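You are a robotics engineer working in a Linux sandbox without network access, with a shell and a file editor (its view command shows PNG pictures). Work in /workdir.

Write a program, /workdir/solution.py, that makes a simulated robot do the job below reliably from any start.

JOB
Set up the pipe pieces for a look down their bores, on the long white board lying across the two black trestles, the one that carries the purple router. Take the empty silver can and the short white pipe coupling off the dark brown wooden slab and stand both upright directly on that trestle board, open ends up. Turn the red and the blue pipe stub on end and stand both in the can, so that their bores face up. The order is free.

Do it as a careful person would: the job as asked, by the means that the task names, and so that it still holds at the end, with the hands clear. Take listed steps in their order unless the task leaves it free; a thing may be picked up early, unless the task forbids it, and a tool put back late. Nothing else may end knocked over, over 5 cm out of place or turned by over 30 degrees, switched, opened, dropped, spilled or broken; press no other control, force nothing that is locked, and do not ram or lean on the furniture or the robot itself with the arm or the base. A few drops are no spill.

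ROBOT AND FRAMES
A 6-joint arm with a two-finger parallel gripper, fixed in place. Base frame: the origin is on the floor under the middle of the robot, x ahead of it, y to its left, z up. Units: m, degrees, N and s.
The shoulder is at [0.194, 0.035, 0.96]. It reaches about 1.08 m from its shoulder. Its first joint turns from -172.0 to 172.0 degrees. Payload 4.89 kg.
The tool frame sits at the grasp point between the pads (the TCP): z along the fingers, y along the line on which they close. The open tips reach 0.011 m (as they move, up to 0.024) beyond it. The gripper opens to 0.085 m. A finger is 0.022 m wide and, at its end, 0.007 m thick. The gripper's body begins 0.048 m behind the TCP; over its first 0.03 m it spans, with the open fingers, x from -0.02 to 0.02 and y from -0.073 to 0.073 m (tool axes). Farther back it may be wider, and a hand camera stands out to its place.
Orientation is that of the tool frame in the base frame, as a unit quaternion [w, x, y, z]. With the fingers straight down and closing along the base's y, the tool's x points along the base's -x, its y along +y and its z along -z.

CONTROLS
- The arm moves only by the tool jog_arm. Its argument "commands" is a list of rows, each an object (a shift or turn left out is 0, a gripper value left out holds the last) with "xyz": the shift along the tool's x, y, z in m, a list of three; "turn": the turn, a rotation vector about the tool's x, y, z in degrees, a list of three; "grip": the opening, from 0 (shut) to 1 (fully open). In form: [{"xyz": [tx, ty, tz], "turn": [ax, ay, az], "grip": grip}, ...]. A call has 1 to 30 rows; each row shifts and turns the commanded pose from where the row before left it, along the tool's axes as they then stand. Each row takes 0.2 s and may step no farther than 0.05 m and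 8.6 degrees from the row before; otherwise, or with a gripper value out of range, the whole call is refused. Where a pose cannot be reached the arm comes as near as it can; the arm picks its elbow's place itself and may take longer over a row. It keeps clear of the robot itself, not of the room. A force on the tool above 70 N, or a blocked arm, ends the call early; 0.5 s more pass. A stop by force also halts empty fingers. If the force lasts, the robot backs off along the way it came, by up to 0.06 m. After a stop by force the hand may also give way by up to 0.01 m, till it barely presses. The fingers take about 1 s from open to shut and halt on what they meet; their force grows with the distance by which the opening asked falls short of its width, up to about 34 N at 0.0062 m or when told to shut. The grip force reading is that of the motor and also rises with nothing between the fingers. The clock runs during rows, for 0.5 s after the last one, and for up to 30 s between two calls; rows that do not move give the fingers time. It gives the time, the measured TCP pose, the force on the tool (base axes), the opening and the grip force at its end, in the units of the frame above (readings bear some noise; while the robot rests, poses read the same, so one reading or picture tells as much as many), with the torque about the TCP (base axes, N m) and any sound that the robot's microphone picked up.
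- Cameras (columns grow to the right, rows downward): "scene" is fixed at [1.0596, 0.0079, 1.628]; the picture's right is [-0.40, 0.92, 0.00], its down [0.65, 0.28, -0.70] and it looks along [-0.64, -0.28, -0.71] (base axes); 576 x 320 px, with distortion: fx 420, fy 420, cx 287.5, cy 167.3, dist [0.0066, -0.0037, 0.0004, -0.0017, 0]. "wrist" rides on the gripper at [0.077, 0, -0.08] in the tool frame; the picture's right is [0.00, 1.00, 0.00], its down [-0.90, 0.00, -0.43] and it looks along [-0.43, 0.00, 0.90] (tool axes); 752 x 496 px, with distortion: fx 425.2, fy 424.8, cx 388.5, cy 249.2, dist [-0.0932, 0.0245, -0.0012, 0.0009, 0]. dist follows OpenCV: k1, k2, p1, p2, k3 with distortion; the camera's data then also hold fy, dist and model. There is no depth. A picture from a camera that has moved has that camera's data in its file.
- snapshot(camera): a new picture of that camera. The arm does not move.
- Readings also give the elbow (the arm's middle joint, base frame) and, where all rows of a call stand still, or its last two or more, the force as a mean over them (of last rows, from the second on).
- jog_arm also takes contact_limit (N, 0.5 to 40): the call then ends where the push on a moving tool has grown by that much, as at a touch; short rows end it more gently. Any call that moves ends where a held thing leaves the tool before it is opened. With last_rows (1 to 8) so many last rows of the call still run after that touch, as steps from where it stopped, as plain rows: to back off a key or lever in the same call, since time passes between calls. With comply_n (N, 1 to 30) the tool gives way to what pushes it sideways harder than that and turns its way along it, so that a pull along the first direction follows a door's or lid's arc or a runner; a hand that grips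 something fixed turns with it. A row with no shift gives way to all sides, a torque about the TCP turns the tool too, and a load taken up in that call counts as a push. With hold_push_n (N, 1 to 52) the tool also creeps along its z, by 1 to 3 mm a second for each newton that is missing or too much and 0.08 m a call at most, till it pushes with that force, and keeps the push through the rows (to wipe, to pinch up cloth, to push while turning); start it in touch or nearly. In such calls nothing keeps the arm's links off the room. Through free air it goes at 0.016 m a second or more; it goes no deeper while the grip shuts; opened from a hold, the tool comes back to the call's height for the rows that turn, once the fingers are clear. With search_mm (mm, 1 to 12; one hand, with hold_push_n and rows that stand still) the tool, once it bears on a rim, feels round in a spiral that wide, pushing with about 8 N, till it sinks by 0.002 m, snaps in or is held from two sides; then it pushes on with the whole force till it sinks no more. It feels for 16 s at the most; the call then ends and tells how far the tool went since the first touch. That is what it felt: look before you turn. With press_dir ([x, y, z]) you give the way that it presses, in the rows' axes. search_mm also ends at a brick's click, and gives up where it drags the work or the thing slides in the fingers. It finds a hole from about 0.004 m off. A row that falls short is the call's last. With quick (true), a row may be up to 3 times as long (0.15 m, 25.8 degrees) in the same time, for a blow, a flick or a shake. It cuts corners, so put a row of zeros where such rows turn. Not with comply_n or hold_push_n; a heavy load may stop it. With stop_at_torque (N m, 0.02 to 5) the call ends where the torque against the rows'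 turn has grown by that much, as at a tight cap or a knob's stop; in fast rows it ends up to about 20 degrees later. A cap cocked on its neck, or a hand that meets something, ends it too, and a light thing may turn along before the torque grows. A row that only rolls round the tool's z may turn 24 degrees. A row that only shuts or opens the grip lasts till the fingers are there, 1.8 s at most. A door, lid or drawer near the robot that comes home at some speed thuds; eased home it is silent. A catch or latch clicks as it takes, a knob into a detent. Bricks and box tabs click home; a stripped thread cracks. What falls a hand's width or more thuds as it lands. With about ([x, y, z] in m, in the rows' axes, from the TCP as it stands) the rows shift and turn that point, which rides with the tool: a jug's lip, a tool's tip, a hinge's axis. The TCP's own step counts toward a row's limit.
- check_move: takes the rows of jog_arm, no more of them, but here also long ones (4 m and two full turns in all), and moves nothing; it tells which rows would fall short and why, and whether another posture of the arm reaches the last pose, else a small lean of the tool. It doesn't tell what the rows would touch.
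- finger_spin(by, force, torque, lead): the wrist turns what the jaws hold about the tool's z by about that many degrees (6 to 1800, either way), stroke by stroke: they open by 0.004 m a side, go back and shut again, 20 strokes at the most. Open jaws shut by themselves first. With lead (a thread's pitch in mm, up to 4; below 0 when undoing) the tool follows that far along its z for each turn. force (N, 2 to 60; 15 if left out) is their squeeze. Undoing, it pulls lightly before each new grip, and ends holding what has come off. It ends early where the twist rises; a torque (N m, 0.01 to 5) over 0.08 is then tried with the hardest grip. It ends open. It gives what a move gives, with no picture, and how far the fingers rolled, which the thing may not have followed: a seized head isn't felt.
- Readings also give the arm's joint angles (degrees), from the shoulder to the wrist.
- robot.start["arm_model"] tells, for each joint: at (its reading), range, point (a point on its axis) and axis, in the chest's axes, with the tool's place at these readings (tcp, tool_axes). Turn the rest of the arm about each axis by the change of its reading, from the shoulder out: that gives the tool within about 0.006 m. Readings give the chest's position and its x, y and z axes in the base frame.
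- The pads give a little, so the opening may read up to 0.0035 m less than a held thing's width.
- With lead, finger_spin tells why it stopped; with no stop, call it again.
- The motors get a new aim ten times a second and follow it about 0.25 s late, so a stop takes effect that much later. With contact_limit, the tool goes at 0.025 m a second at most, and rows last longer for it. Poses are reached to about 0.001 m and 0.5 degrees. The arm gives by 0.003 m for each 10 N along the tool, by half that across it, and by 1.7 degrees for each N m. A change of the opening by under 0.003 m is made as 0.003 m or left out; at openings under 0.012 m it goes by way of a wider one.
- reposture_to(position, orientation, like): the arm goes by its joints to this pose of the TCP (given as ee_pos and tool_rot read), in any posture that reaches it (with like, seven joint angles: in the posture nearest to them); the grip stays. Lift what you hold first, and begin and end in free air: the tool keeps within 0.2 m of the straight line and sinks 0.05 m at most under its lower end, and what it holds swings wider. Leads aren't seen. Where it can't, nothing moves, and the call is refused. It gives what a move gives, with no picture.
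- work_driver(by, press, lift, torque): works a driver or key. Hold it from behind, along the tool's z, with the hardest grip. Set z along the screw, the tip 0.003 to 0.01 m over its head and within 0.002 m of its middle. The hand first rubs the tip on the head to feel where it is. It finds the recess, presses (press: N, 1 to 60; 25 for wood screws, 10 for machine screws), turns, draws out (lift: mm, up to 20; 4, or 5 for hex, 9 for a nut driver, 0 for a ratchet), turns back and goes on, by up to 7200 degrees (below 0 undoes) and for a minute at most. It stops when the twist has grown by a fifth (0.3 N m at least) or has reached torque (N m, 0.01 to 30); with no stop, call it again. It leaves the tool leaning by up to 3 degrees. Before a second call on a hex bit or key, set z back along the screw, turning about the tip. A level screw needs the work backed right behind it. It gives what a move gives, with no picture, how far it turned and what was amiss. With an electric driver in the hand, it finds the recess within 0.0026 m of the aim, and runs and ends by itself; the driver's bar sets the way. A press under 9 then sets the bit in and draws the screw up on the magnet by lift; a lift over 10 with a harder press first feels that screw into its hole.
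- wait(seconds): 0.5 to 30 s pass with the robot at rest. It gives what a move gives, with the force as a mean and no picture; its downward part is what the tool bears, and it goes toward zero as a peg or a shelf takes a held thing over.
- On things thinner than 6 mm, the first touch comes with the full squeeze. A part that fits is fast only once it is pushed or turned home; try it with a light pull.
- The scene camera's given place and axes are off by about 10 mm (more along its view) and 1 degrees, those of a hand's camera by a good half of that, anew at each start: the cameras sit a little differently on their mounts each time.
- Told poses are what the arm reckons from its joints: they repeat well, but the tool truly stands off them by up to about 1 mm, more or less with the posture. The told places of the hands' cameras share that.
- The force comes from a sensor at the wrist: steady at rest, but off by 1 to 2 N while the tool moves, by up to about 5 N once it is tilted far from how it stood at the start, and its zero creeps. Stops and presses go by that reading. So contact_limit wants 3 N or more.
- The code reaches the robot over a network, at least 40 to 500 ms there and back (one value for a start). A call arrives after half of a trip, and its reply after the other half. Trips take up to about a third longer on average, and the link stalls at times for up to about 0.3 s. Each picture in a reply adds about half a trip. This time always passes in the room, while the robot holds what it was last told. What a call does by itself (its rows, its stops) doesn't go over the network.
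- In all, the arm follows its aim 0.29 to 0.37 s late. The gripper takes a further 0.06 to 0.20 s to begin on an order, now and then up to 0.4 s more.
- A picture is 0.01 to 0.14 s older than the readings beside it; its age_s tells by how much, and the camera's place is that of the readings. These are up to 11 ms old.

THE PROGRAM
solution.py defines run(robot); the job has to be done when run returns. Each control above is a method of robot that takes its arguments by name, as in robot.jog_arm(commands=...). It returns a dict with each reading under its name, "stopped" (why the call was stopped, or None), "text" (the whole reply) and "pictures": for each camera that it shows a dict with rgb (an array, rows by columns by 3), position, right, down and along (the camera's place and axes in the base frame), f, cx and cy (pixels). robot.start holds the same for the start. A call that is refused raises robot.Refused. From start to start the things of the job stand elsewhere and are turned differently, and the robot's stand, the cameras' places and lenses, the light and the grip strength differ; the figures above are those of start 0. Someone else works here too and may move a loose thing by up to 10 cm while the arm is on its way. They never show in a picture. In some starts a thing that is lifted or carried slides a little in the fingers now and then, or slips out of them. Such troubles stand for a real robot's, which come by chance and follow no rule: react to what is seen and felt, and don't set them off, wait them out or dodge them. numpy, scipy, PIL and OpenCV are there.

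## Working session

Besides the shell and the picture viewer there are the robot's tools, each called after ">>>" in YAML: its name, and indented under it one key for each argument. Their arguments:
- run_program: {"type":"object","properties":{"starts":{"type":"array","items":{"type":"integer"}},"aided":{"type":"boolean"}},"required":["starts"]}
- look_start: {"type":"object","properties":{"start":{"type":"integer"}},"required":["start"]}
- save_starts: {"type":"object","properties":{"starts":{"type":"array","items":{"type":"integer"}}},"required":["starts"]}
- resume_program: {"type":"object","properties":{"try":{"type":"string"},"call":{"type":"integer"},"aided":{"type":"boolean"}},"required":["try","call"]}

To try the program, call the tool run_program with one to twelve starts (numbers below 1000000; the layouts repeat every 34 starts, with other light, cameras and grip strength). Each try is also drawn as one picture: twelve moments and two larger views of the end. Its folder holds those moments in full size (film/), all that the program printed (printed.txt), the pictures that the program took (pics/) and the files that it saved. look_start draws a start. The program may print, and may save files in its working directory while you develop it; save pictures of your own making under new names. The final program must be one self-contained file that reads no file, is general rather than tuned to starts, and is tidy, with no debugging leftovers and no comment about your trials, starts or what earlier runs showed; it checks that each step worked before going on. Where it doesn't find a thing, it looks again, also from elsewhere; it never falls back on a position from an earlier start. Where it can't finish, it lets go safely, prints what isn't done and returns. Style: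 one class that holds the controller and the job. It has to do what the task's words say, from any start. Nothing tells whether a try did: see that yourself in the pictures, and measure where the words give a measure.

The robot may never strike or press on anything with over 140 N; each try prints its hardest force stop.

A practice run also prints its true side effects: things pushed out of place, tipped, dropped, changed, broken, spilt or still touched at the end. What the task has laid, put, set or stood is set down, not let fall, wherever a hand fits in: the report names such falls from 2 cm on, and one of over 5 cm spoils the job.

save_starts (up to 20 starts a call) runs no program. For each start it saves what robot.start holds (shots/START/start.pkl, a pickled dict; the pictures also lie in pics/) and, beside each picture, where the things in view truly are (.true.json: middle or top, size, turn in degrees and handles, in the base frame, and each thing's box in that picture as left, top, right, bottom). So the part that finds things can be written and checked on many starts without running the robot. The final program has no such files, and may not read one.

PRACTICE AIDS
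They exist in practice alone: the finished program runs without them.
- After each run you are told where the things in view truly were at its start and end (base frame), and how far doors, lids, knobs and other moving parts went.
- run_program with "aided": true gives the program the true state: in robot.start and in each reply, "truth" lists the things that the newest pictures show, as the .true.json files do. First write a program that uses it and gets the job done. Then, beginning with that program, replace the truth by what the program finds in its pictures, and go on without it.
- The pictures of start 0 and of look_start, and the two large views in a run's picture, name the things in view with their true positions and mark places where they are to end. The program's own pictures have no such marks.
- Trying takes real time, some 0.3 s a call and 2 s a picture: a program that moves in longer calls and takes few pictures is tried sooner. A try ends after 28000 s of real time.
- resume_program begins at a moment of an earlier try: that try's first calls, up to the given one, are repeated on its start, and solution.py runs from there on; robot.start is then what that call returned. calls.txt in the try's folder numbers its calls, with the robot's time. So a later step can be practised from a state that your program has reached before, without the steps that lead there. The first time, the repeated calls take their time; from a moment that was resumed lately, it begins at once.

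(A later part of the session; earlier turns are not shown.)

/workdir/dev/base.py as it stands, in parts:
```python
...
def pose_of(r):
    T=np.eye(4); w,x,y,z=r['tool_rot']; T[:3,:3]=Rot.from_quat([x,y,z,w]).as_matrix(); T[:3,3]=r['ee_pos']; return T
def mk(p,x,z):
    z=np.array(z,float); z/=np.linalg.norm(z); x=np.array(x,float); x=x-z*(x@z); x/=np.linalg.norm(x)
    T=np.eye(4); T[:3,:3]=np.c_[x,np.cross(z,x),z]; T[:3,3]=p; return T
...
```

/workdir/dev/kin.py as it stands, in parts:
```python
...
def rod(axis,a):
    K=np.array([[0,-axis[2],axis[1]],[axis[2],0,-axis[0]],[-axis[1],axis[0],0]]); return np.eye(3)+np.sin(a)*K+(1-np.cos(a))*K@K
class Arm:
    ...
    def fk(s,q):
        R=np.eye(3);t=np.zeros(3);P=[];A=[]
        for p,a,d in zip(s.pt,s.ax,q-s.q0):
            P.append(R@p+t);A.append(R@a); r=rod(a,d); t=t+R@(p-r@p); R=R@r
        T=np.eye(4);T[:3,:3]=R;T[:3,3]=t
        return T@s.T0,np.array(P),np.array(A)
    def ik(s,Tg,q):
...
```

View /workdir/dev/v.png

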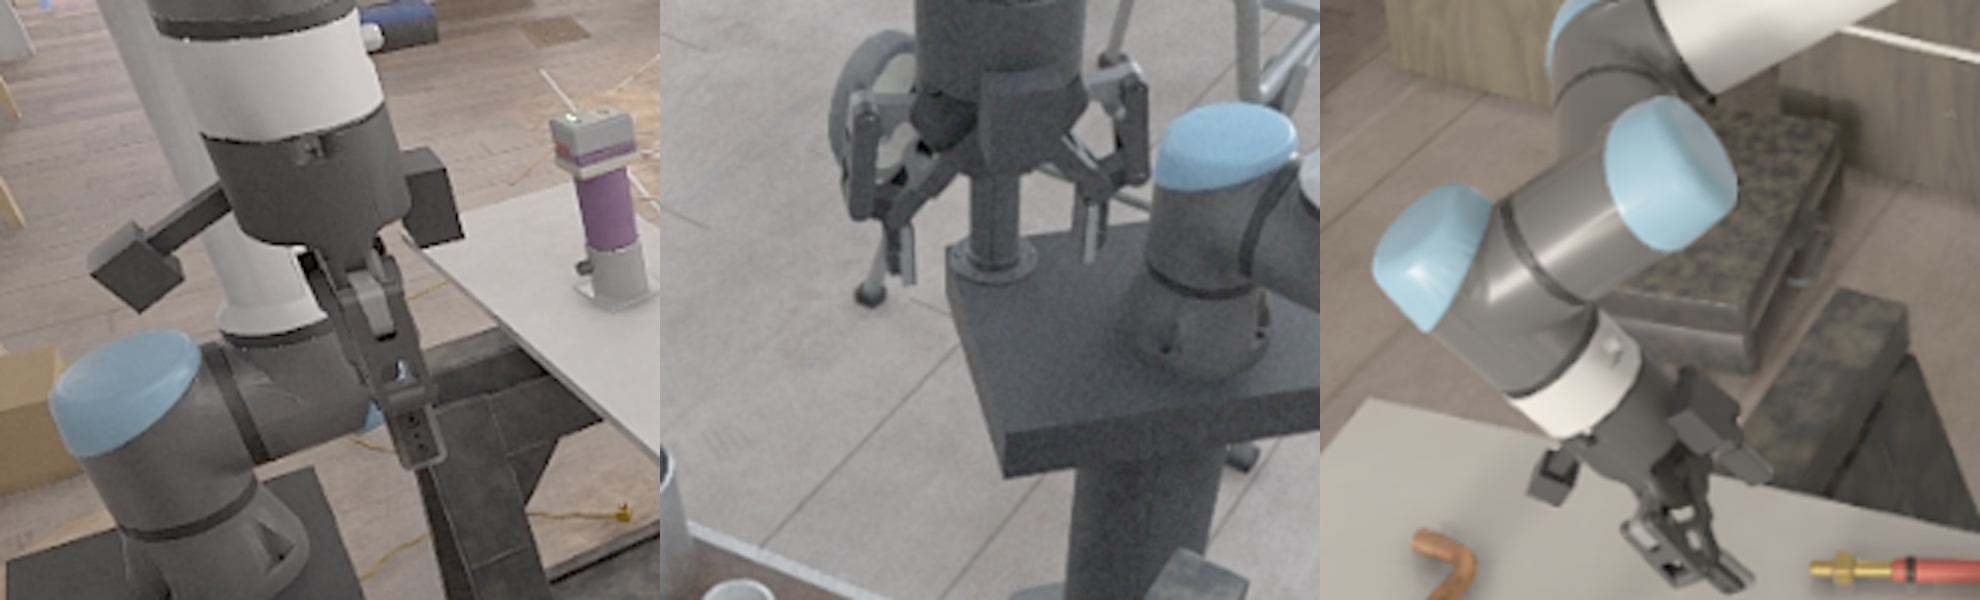

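```bash
cd /workdir; (cat dev/base.py; sed -n '/^def rod/,/^def truth/p' dev/kin.py | head -n -1) > dev/head.py; cat > dev/aided1.py <<'E'
import cv2
UP=np.array([0,0,1.])
def tip(w): return 0.024-0.06+np.sqrt(0.06**2-(w/2-0.005)**2)
def unit(a): return np.array([np.cos(a),np.sin(a),0])
def sh(T,d):
    T=T.copy(); T[:3,3]+=d; return T
def slant(p,d,al):
    al=np.radians(al); return mk(p,np.sin(al)*d+np.cos(al)*UP,np.cos(al)*d-np.sin(al)*UP)
class J:
    def __init__(s,robot):
        s.robot=robot; s.r=robot.start; s.arm=Arm(s.r); s.log=[]; s.tr={}; s.upd(s.r)
    def upd(s,r):
        for t in r.get('truth',[]): s.tr[t['name']]=t
    @property
    def T(s): return pose_of(s.r)
    @property
    def q(s): return np.radians(np.array(s.r['joint angles'])[s.arm.idx])
    def follow(s,poses,**k):
        while poses:
            part,poses=poses[:30],poses[30:]; A=s.T; rows=[]
            for Bp in part:
                D=np.linalg.inv(A)@Bp; rows.append({'xyz':D[:3,3].tolist(),'turn':np.degrees(Rot.from_matrix(D[:3,:3]).as_rotvec()).tolist()}); A=Bp
            s.r=s.robot.jog_arm(commands=rows,**k)
            print('  jog',len(rows),s.r['stopped'],'err',np.round(1000*(s.T[:3,3]-A[:3,3]),1),'F',s.r['force'],'w',s.r['width'],s.r['gripper_force'],'t',s.r['time'])
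            if s.r['stopped']: print(s.r['text']); return False
        return True
    def go(s,Tg,step=0.03,**k):
        A=s.T; q0=s.q; q1=s.arm.ik(Tg,q0)
        if q1 is None: raise RuntimeError('no ik')
        n=max(1,int(np.ceil(max(np.linalg.norm(Tg[:3,3]-A[:3,3])/step,np.abs(q1-q0).sum()/np.radians(6)))))
        poses=[]
        for t in np.arange(1,n+1)/n:
            P=s.arm.fk(q0+(q1-q0)*t)[0] if n>1 and np.abs(q1-q0)[[0,4,5]].max()>0.3 else None
            R=A[:3,:3]@Rot.from_rotvec(Rot.from_matrix(A[:3,:3].T@Tg[:3,:3]).as_rotvec()*t).as_matrix() if P is None else P[:3,:3]
            P=np.eye(4);P[:3,:3]=R;P[:3,3]=A[:3,3]+(Tg[:3,3]-A[:3,3])*t; poses.append(P)
        poses[-1]=Tg
        return s.follow(poses,**k)
    def grip(s,w):
        s.r=s.robot.jog_arm(commands=[{'grip':w/0.085}]); print('  grip',w,s.r['width'],s.r['gripper_force'],s.r['force'],s.r['stopped'])
    def snap(s,tag,c='wrist'):
        r=s.robot.snapshot(camera=c); s.upd(r); s.log.append(dict(tag=tag,pic=r['pictures'][c],r={k:v for k,v in s.r.items() if k not in('pictures','truth')},truth=dict(s.tr),seen=[t['name'] for t in r['truth']]))
    def c(s,n): return np.array(s.tr[n]['centre'])
    def rad(s,p): return np.arctan2(p[1],p[0]-0.06)
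    def look(s,p,dist,tag,az=0,al=90):
        for a in (al,al-15,al-30,al-45):
            T=slant(np.zeros(3),-unit(s.rad(p)+az),180-a)
            T[:3,3]=p-T[:3,:3]@(np.array([0.077,0,-0.08])+dist*np.array([-np.sin(0.28),0,np.cos(0.28)]))
            q=s.arm.ik(T,s.q)
            if q is not None and q[2]>0.4: break
        s.go(T); s.snap(tag)
    def tube(s,n,h,goal,dia):
        p=s.c(n); top=p+UP*h/2
        s.look(top,0.3,n+' far')
        for k in range(2):
            top=s.c(n)+UP*h/2; G=slant(top,-unit(np.radians(s.tr['primed board']['yaw'])+(np.pi/2 if n.startswith('stir') else np.pi/2))*np.sign(unit(np.radians(s.tr['primed board']['yaw'])+np.pi/2)@unit(s.rad(p))),90)
            if n.startswith('stir') : pass
            s.go(sh(G,UP*0.04)); s.snap(n+' near')
        G=sh(G,-UP*(0.018 if dia>0.07 else 0.008))
        s.go(G,step=0.004,contact_limit=4); s.grip(0); s.snap(n+' gripped')
        s.go(sh(G,UP*0.012),step=0.005); s.snap(n+' lifted'); print(s.robot.wait(seconds=0.5)['text'])
        H=sh(G,UP*0.012); H[:2,3]=goal[:2]; s.go(H,step=0.02); s.snap(n+' carried')
        s.go(sh(H,-UP*0.034),step=0.005,contact_limit=4); s.go(sh(H,-UP*0.05),step=0.001,contact_limit=3); print('touch z',s.T[2,3]-(G[2,3]-0.03))
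        s.grip(0.085); s.go(sh(s.T,UP*0.06),step=0.01); s.snap(n+' placed'); s.go(sh(s.T,UP*0.12)); s.look(s.c(n)+UP*h/2,0.3,n+' placed far')
    def stubpose(s,n,g,al,sg=1):
        a=unit(np.radians(s.tr[n]['yaw'])); p=s.c(n)+(g-0.07)*a; T=slant(p,sg*a,al); ca=np.cos(np.radians(al)); sa=np.sin(np.radians(al))
        T[:3,3]-=T[:3,:3]@np.array([-0.011*1.414*ca,0,tip(0.016)]); T[2,3]=0.809+0.0015+tip(0.016)*sa+0.011*abs(ca); return T
    def pick(s,n,g,al,sg):
        s.grip(0.04)
        G=s.stubpose(n,g,al,sg); s.go(sh(G,UP*0.15) if s.arm.ik(sh(G,UP*0.15),s.q) is not None else sh(G,UP*0.08))
        for k in range(2):
            s.go(sh(G,UP*0.05)); s.snap(n+' near'); G=s.stubpose(n,g,al,sg)
        s.go(sh(G,UP*0.004),step=0.004,contact_limit=4); s.go(sh(G,-UP*0.006),step=0.001,contact_limit=3); print('touch z',s.T[2,3]-G[2,3])
        s.go(sh(s.T,UP*0.002)); s.grip(0); s.snap(n+' gripped'); G=s.T
        s.go(sh(G,UP*0.05),step=0.01); s.snap(n+' lifted'); print(s.tr[n]); r=s.robot.wait(seconds=0.5); print(r['mean force'],r['moment'])
        return G
    def stub(s,n,foot,spot):
        s.grip(0.085); s.look(s.c(n),0.33,n+' far')
        def ok(T):
            q=s.arm.ik(T,s.q); return q is not None and q[2]>0.35 and abs(q[5])<2.95
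        if not(ok(s.stubpose(n,0.02,45)) and ok(sh(s.stubpose(n,0.02,45),UP*0.1))):
            for al,sg in((90,1),(90,-1),(75,1),(75,-1),(60,1),(60,-1),(45,1),(45,-1)):
                if ok(sh(s.stubpose(n,0.06,al,sg),UP*0.08)): break
            a=np.radians(s.tr[n]['yaw']); G=s.pick(n,0.06,al,sg)
            for da in(1.2,-1.2,0.7,-0.7,1.7,-1.7):
                H=G.copy(); H[:3,:3]=rod(UP,s.rad(spot)+da-a)@G[:3,:3]; H[:2,3]=spot[:2]
                if ok(H): break
            s.go(sh(H,UP*0.05),step=0.02); s.go(sh(H,UP*0.005),step=0.005,contact_limit=4); s.go(sh(H,-UP*0.005),step=0.001,contact_limit=3)
            s.grip(0.035); s.go(sh(s.T,UP*0.15)); s.grip(0.085); s.look(s.c(n),0.33,n+' far')
        a=unit(np.radians(s.tr[n]['yaw'])); S=mk(s.c(n)+0.07*a,-UP,a)
        G=s.pick(n,0.02,45,1); rel=np.linalg.inv(G)@S
        can=s.c('stir stick can'); d=unit(s.rad(can)); lean=np.radians(foot[1])
        ax=-(np.cos(lean)*UP+np.sin(lean)*d)
        F=mk(can-UP*0.058+d*foot[0],d,ax); I=F@np.linalg.inv(rel)
        s.go(sh(s.T,UP*0.1)); s.go(sh(I,UP*0.15),step=0.02); s.snap(n+' over can'); s.snap(n+' over can','scene'); print(s.tr[n],s.tr['stir stick can'])
        s.go(sh(I,UP*0.008),step=0.005,contact_limit=4); s.go(sh(I,-UP*0.01),step=0.001,contact_limit=3); print('touch z',s.T[2,3]-I[2,3]); s.snap(n+' in can')
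        s.grip(0.024); s.snap(n+' released'); s.go(sh(s.T,-s.T[:3,2]*0.03+UP*0.02),step=0.005); s.go(sh(s.T,UP*0.06)); s.snap(n+' left'); s.grip(0.085)
        s.look(can+UP*0.06,0.25,n+' check'); print(s.tr[n])
    def run(s):
        b=s.tr['primed board']; bc=s.c('primed board')+UP*0.01; u=unit(np.radians(b['yaw'])); v=np.cross(UP,u)
        if (s.c('drain coupling')-bc)@u<0: u=-u
        if (s.c('drain coupling')-bc)@v<0: v=-v
        s.look(bc+0.5*u,0.5,'survey'); s.look(bc+0.2*u,0.5,'survey',az=0.8); s.look(bc+0.2*u,0.45,'survey',az=-0.8,al=70); s.look(bc-0.1*u,0.5,'survey')
        s.look(bc-0.1*u,0.3,'survey')
        T=slant(bc-0.08*u+UP*0.06,-unit(s.rad(bc)),90); s.go(T); s.snap('fingers'); s.grip(0.04); s.snap('fingers40'); s.grip(0); s.snap('fingers0'); s.grip(0.085); s.go(sh(T,UP*0.2))
        s.tube('stir stick can',0.12,bc-0.03*u+0.02*v,0.08)
        s.tube('drain coupling',0.045,bc+0.12*u-0.08*v,0.056)
        s.stub('red pipe stub',(0.014,5),bc+0.38*u)
        s.stub('blue pipe stub',(-0.008,4),bc+0.38*u)
def run(robot):
    j=J(robot)
    try: j.run()
    finally: pickle.dump(j.log,open('log.pkl','wb'))
E
cat dev/head.py dev/aided1.py > solution.py
```

```text
(no output)
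```

>>> run_program:
  starts: [0]
  aided: true

```text
start 0: the program ran to its end; ended at 244 s after 132 calls; force stops 0; side effects: none; picture: runs/005_start0/film.png
truly, at the start (base frame, m): stir stick can middle [0.642, -0.113, 0.899], turned -31.0 degrees; primed board middle [0.58, 0.02, 0.799], turned -83.0 degrees; drain coupling middle [0.667, -0.21, 0.861], turned -180.0 degrees; red pipe stub middle [0.517, -0.294, 0.818], turned -68.0 degrees; blue pipe stub middle [0.741, -0.48, 0.818], turned -13.0 degrees
truly, at the end (base frame, m): stir stick can middle [0.597, 0.052, 0.869], turned -31.0 degrees; primed board middle [0.58, 0.02, 0.799], turned -83.0 degrees; drain coupling middle [0.516, -0.109, 0.831], turned 180.0 degrees; red pipe stub middle [0.619, 0.054, 0.883], turned -160.0 degrees; blue pipe stub middle [0.607, 0.041, 0.882], turned 154.0 degrees; walnut worktop sample middle [0.66, -0.15, 0.824], turned -83.0 degrees; trim router middle [0.536, 0.399, 0.903], turned -170.0 degrees
 0.0, 0.0], [0.0, 1.0, 0.0], [0.0, 0.0, 1.0]]
stopped in row 9: the force on the tool changed by as much as was asked; the commanded pose now lies on the row's line, as far along as the tool got
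touch z -0.001695671145812816
  jog 1 None err [-0.2  0.   0.1] F [0.0, -0.4, -0.5] w 0.0405 0.1 t 203.2
  grip 0 0.0161 33.7 [0.1, -0.6, -0.5] None
  jog 6 None err [0.1 0.1 0. ] F [-0.5, -0.2, -1.6] w 0.0161 34.2 t 206.9
{'name': 'blue pipe stub', 'centre': [0.741, -0.48, 0.868], 'size': [0.14, 0.018, 0.018], 'yaw': -12.0, 'tilt': 1, 'foot_top_z': [0.858, 0.878]}
[-0.45, -0.38, -1.42] [0.04, -0.17, -0.02]
  jog 5 None err [-0.1 -0.3  0.4] F [-0.1, -0.7, -1.4] w 0.0161 34.4 t 209.8
  jog 30 None err [-0.2 -0.6 -0.9] F [0.1, -1.1, -1.4] w 0.0161 33.4 t 216.6
  jog 21 None err [ 0.7  1.  -0.4] F [0.2, -1.3, -1.8] w 0.0161 33.3 t 221.6
{'name': 'blue pipe stub', 'centre': [0.594, 0.052, 1.03], 'size': [0.14, 0.018, 0.018], 'yaw': -165.0, 'tilt': 86, 'foot_top_z': [0.959, 1.1]} {'name': 'stir stick can', 'centre': [0.597, 0.052, 0.869], 'size': [0.08, 0.08, 0.12], 'yaw': -31.0, 'tilt': 0, 'foot_top_z': [0.809, 0.929]}
  jog 29 None err [ 1.5  0.  -0.6] F [-0.3, -0.7, -1.0] w 0.0161 33.6 t 228.4
  jog 18 stopped in row 8: the force on the tool changed by as much as was asked; the commanded pose now lies on the row's line, as far along as the tool got err [ 1.6 -0.4 13. ] F [-0.1, -1.0, -1.0] w 0.0161 33.3 t 230.5
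time: 230.5
ee_pos: [0.5821, 0.0503, 0.9443]
tool_rot: [0.352, -0.049, 0.934, 0.016]
force: [-0.1, -1.0, -1.0]
moment: [0.11, -0.13, 0.02]
width: 0.0161
gripper_force: 33.3
joint angles: [-16.1, 4.9, 0.0, 140.0, 184.1, 75.9, -17.1]
elbow: [0.0971, -0.0032, 1.3832]
joints allow a turn about the tool's z of: [190.0, -150.0]
chest position: [-0.0001, -0.0001, 0.96]
chest axes: [[1.0, 0.0, 0.0], [0.0, 1.0, 0.0], [0.0, 0.0, 1.0]]
stopped in row 8: the force on the tool changed by as much as was asked; the commanded pose now lies on the row's line, as far along as the tool got
touch z 0.0030245219866092965
  grip 0.024 0.0244 0.1 [-0.4, -0.8, -0.9] None
  jog 10 None err [ 0.   0.7 -0.1] F [-0.5, -0.8, -1.8] w 0.0244 0.0 t 234.7
  jog 5 None err [-0.4 -0.6 -0.4] F [-0.4, -0.7, -2.1] w 0.0244 0.0 t 236.5
  grip 0.085 0.0851 0.1 [-0.6, -0.6, -2.0] None
  jog 26 None err [0.5 0.2 0.1] F [-1.1, -0.3, 0.3] w 0.0851 0.0 t 244.3
{'name': 'blue pipe stub', 'centre': [0.607, 0.041, 0.882], 'size': [0.14, 0.018, 0.018], 'yaw': 154.0, 'tilt': 77, 'foot_top_z': [0.811, 0.953]}
```

```bash
cd /workdir; grep -E "touch z|stopped in|grip |name|^\[" runs/005_start0/printed.txt | grep -v "^stopped" | cut -c1-60,150-260
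```

```text
  grip 0.04 0.0405 0.0 [-0.3, 0.1, 0.6] None
  grip 0 0.0 25.1 [-0.5, 0.0, 0.6] None
  grip 0.085 0.0851 0.0 [-0.5, -0.1, 0.3] None
  grip 0 0.0763 33.7 [0.3, -0.5, 0.4] None
  jog 17 stopped in row 10: the force on the tool changed by tool got err [0.1 0.4 9.4] F [0.1, -0.3, -2.5] w 0.0763 32.9 t 67.2
touch z 0.0013999999999999568
  grip 0.085 0.0851 0.0 [-0.1, -0.4, 0.2] None
  grip 0 0.0557 33.1 [-0.1, -1.0, 0.3] None
  jog 17 stopped in row 11: the force on the tool changed by tool got err [0.4 0.5 8.2] F [-0.3, -0.9, 0.8] w 0.0557 33.2 t 97.8
touch z 0.000200000000000089
  grip 0.085 0.0851 0.0 [-0.6, -0.5, 0.2] None
  grip 0.085 0.0851 0.0 [-0.6, -0.6, -0.5] None
  grip 0.04 0.0405 0.0 [-0.6, -0.4, 0.2] None
  jog 10 stopped in row 9: the force on the tool changed by tool got err [-0.1 -0.   3.8] F [-1.1, -0.8, 2.7] w 0.0405 0.8 t 130.8
touch z -0.002195671145812872
  grip 0 0.0161 34.0 [-0.8, -0.7, 1.3] None
{'name': 'red pipe stub', 'centre': [0.517, -0.294, 0.868], 
[-0.69, -0.83, 0.24] [0.12, -0.11, 0.0]
{'name': 'red pipe stub', 'centre': [0.617, 0.053, 1.03], 'se': 'stir stick can', 'centre': [0.597, 0.052, 0.869], 'size': [0.08, 0.08, 0.12], 'yaw': -31.0, 'tilt': 0, 'fo
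  jog 19 stopped in row 8: the force on the tool changed by tool got err [ 1.3 -0.7 12.8] F [-0.1, -0.4, -0.6] w 0.0161 33.4 t 157.7
touch z 0.0027508468721102464
  grip 0.024 0.0244 0.1 [-0.2, -0.6, -0.6] None
  grip 0.085 0.0851 0.0 [-0.2, -0.8, -1.9] None
{'name': 'red pipe stub', 'centre': [0.619, 0.054, 0.883], '
  grip 0.085 0.0851 0.1 [-0.7, -0.9, -0.5] None
  grip 0.04 0.0405 0.0 [-0.8, -0.7, -0.3] None
  jog 11 stopped in row 9: the force on the tool changed by tool got err [-0.1 -0.2  4.3] F [0.4, -0.6, 0.2] w 0.0405 0.1 t 202.2
touch z -0.001695671145812816
  grip 0 0.0161 33.7 [0.1, -0.6, -0.5] None
{'name': 'blue pipe stub', 'centre': [0.741, -0.48, 0.868], 
[-0.45, -0.38, -1.42] [0.04, -0.17, -0.02]
{'name': 'blue pipe stub', 'centre': [0.594, 0.052, 1.03], 'e': 'stir stick can', 'centre': [0.597, 0.052, 0.869], 'size': [0.08, 0.08, 0.12], 'yaw': -31.0, 'tilt': 0, 'fo
  jog 18 stopped in row 8: the force on the tool changed by tool got err [ 1.6 -0.4 13. ] F [-0.1, -1.0, -1.0] w 0.0161 33.3 t 230.5
touch z 0.0030245219866092965
  grip 0.024 0.0244 0.1 [-0.4, -0.8, -0.9] None
  grip 0.085 0.0851 0.1 [-0.6, -0.6, -2.0] None
{'name': 'blue pipe stub', 'centre': [0.607, 0.041, 0.882], 
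```

View /workdir/runs/005_start0/film.png

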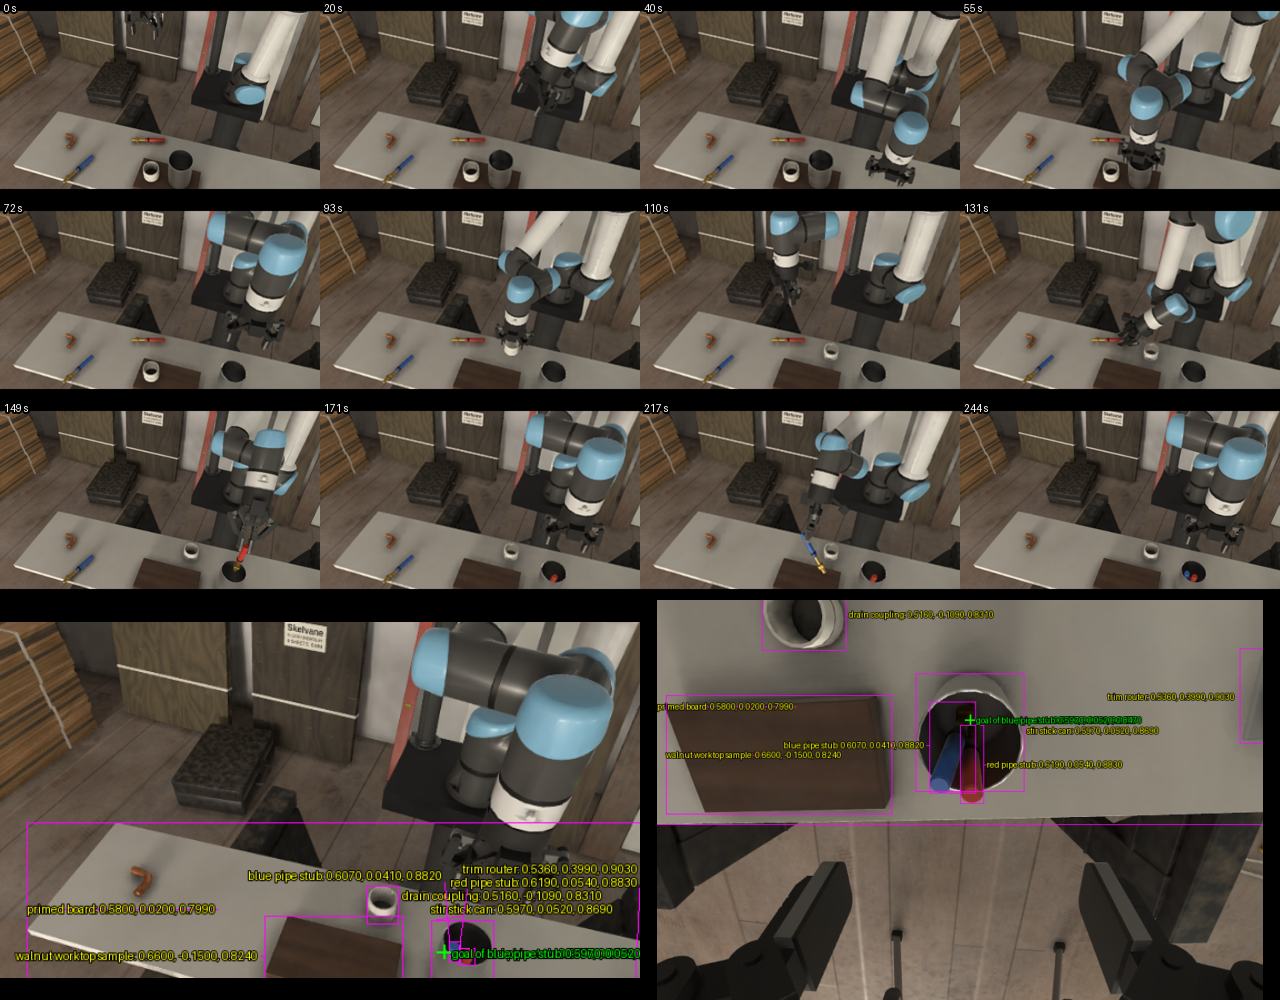

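```bash
cd /workdir; cat > dev/mont.py <<'E'
import sys,pickle,cv2,numpy as np
def mont(ims,out,cols=5,w=400):
    ims=[cv2.resize(i,(w,int(w*496/752)),interpolation=cv2.INTER_AREA) for i in ims]
    while len(ims)%cols: ims.append(ims[0]*0)
    cv2.imwrite(out,np.vstack([np.hstack(ims[i:i+cols]) for i in range(0,len(ims),cols)])[:,:,::-1])
if __name__=='__main__':
    L=pickle.load(open(sys.argv[1]+'/log.pkl','rb')); ims=[]
    for i,e in enumerate(L):
        im=e['pic']['rgb'].copy(); cv2.putText(im,f"{i} {e['tag']}",(5,30),0,1,(255,255,0),2); ims.append(im)
    mont(ims,'dev/v.png',6,333)
E
python3 dev/mont.py runs/005_start0
```

```text
(no output)
```

View /workdir/dev/v.png

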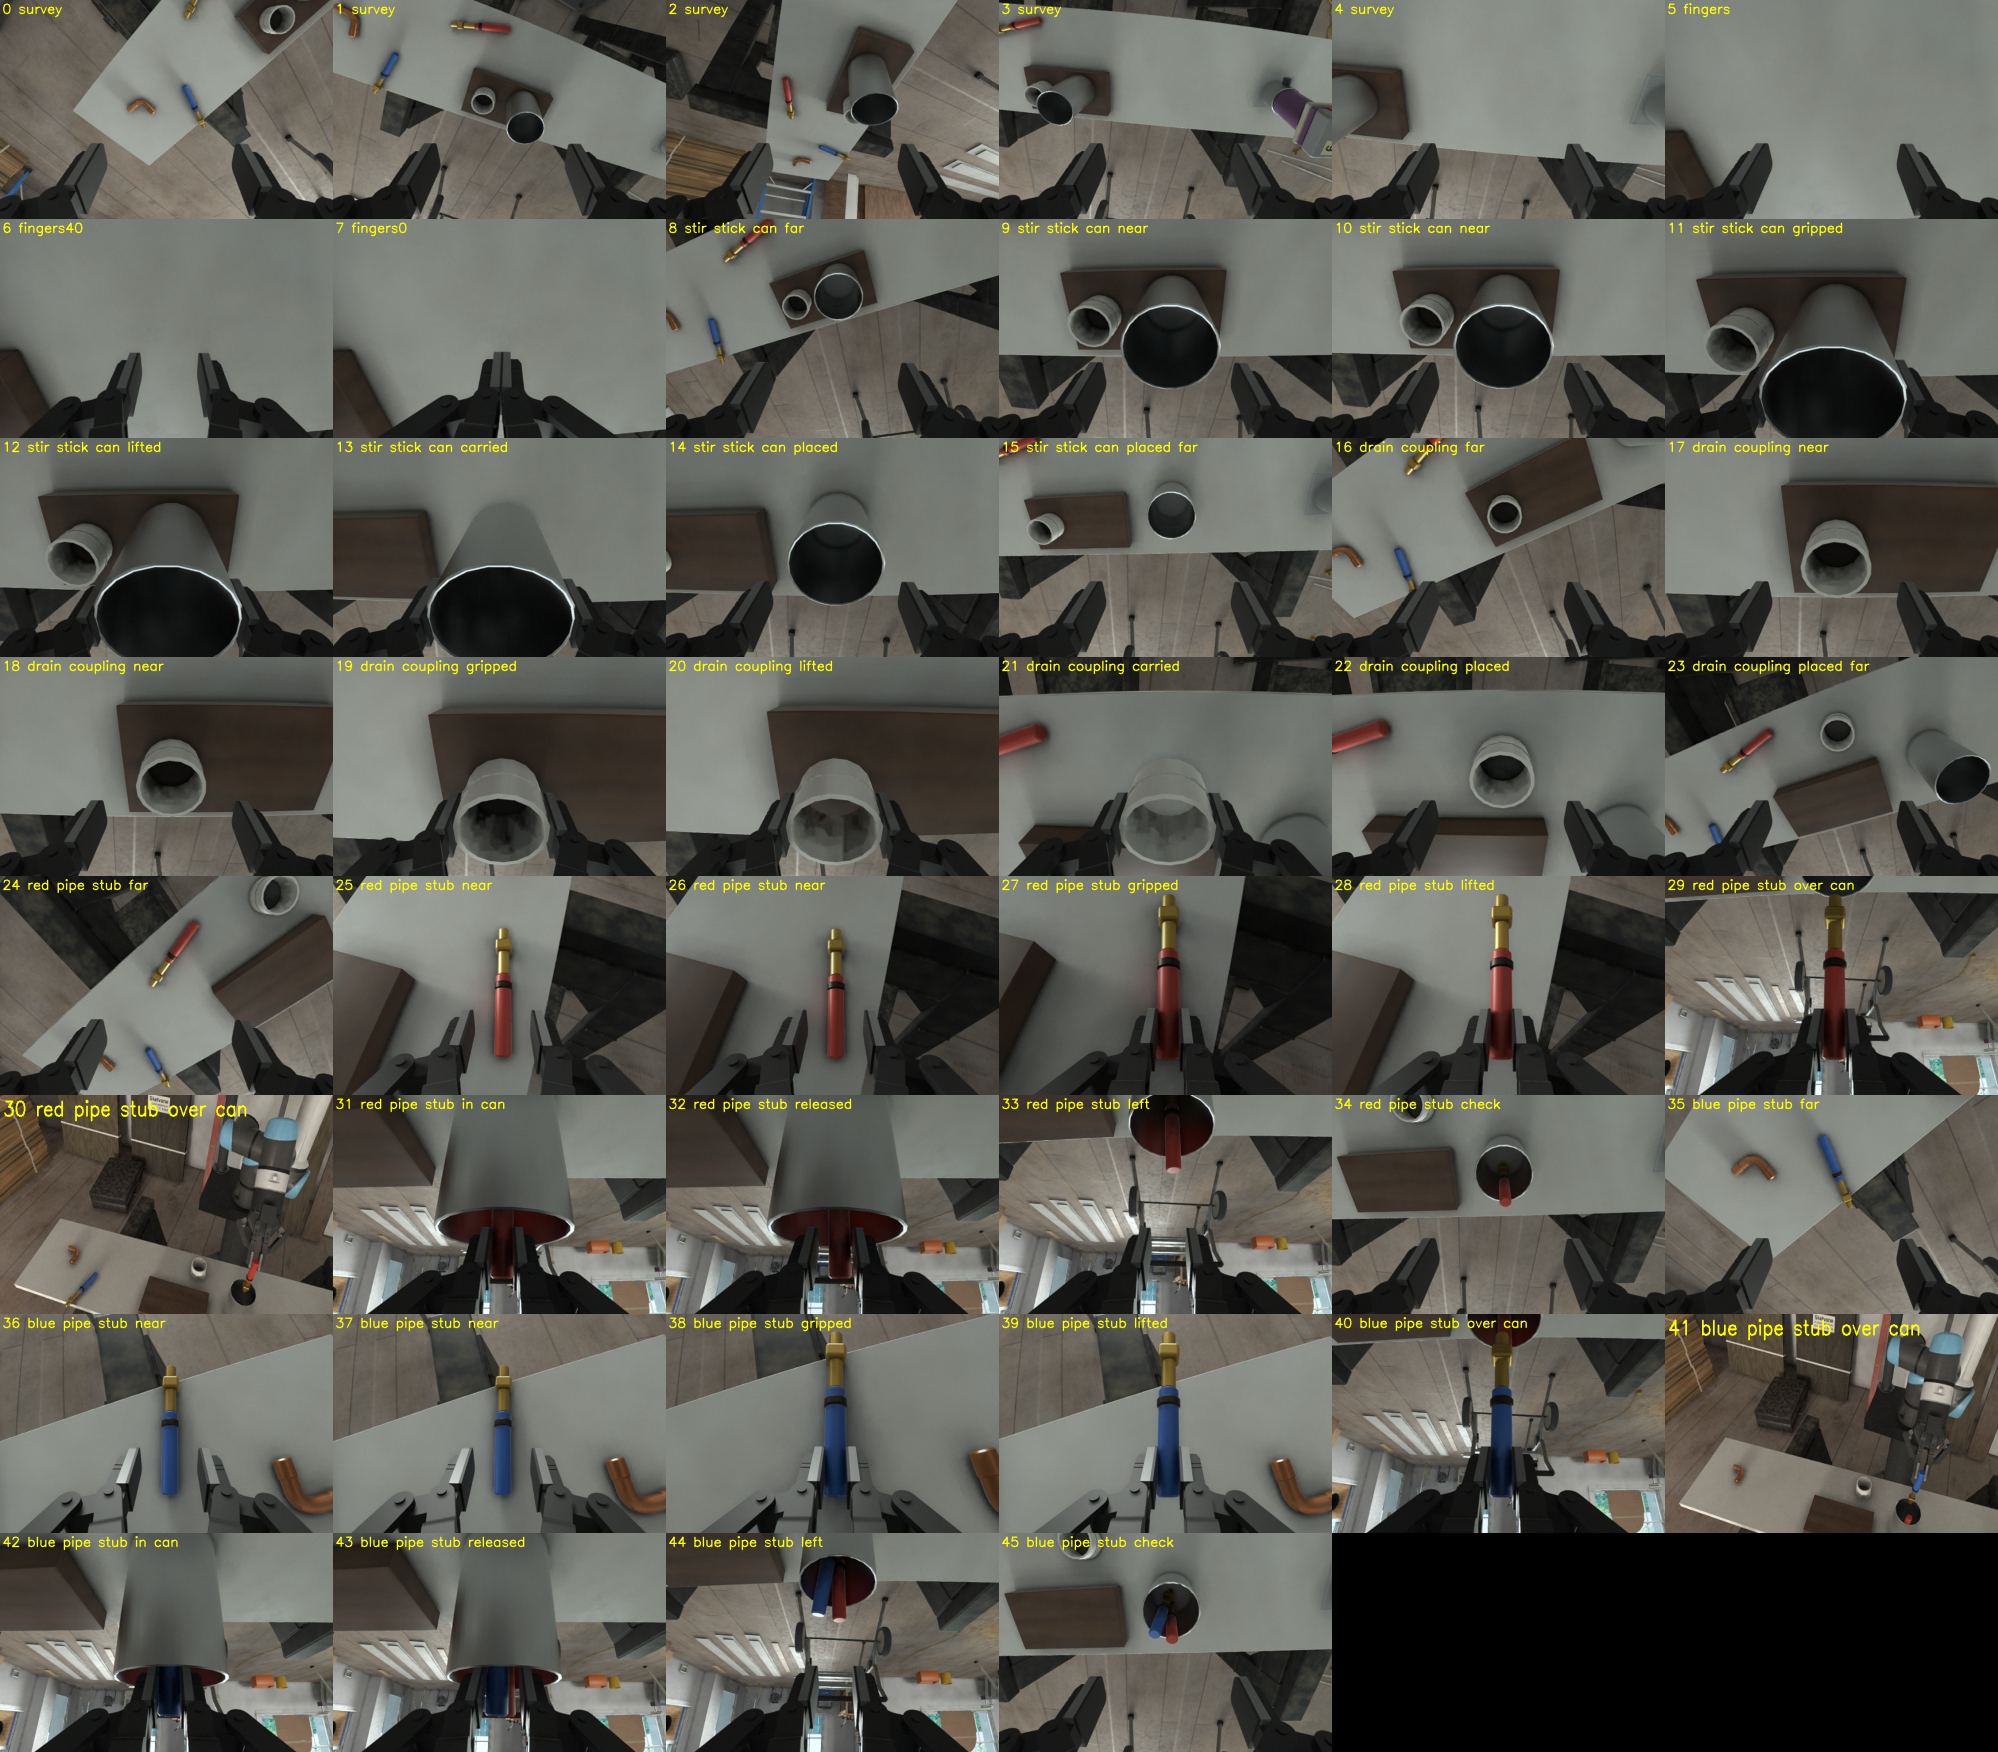

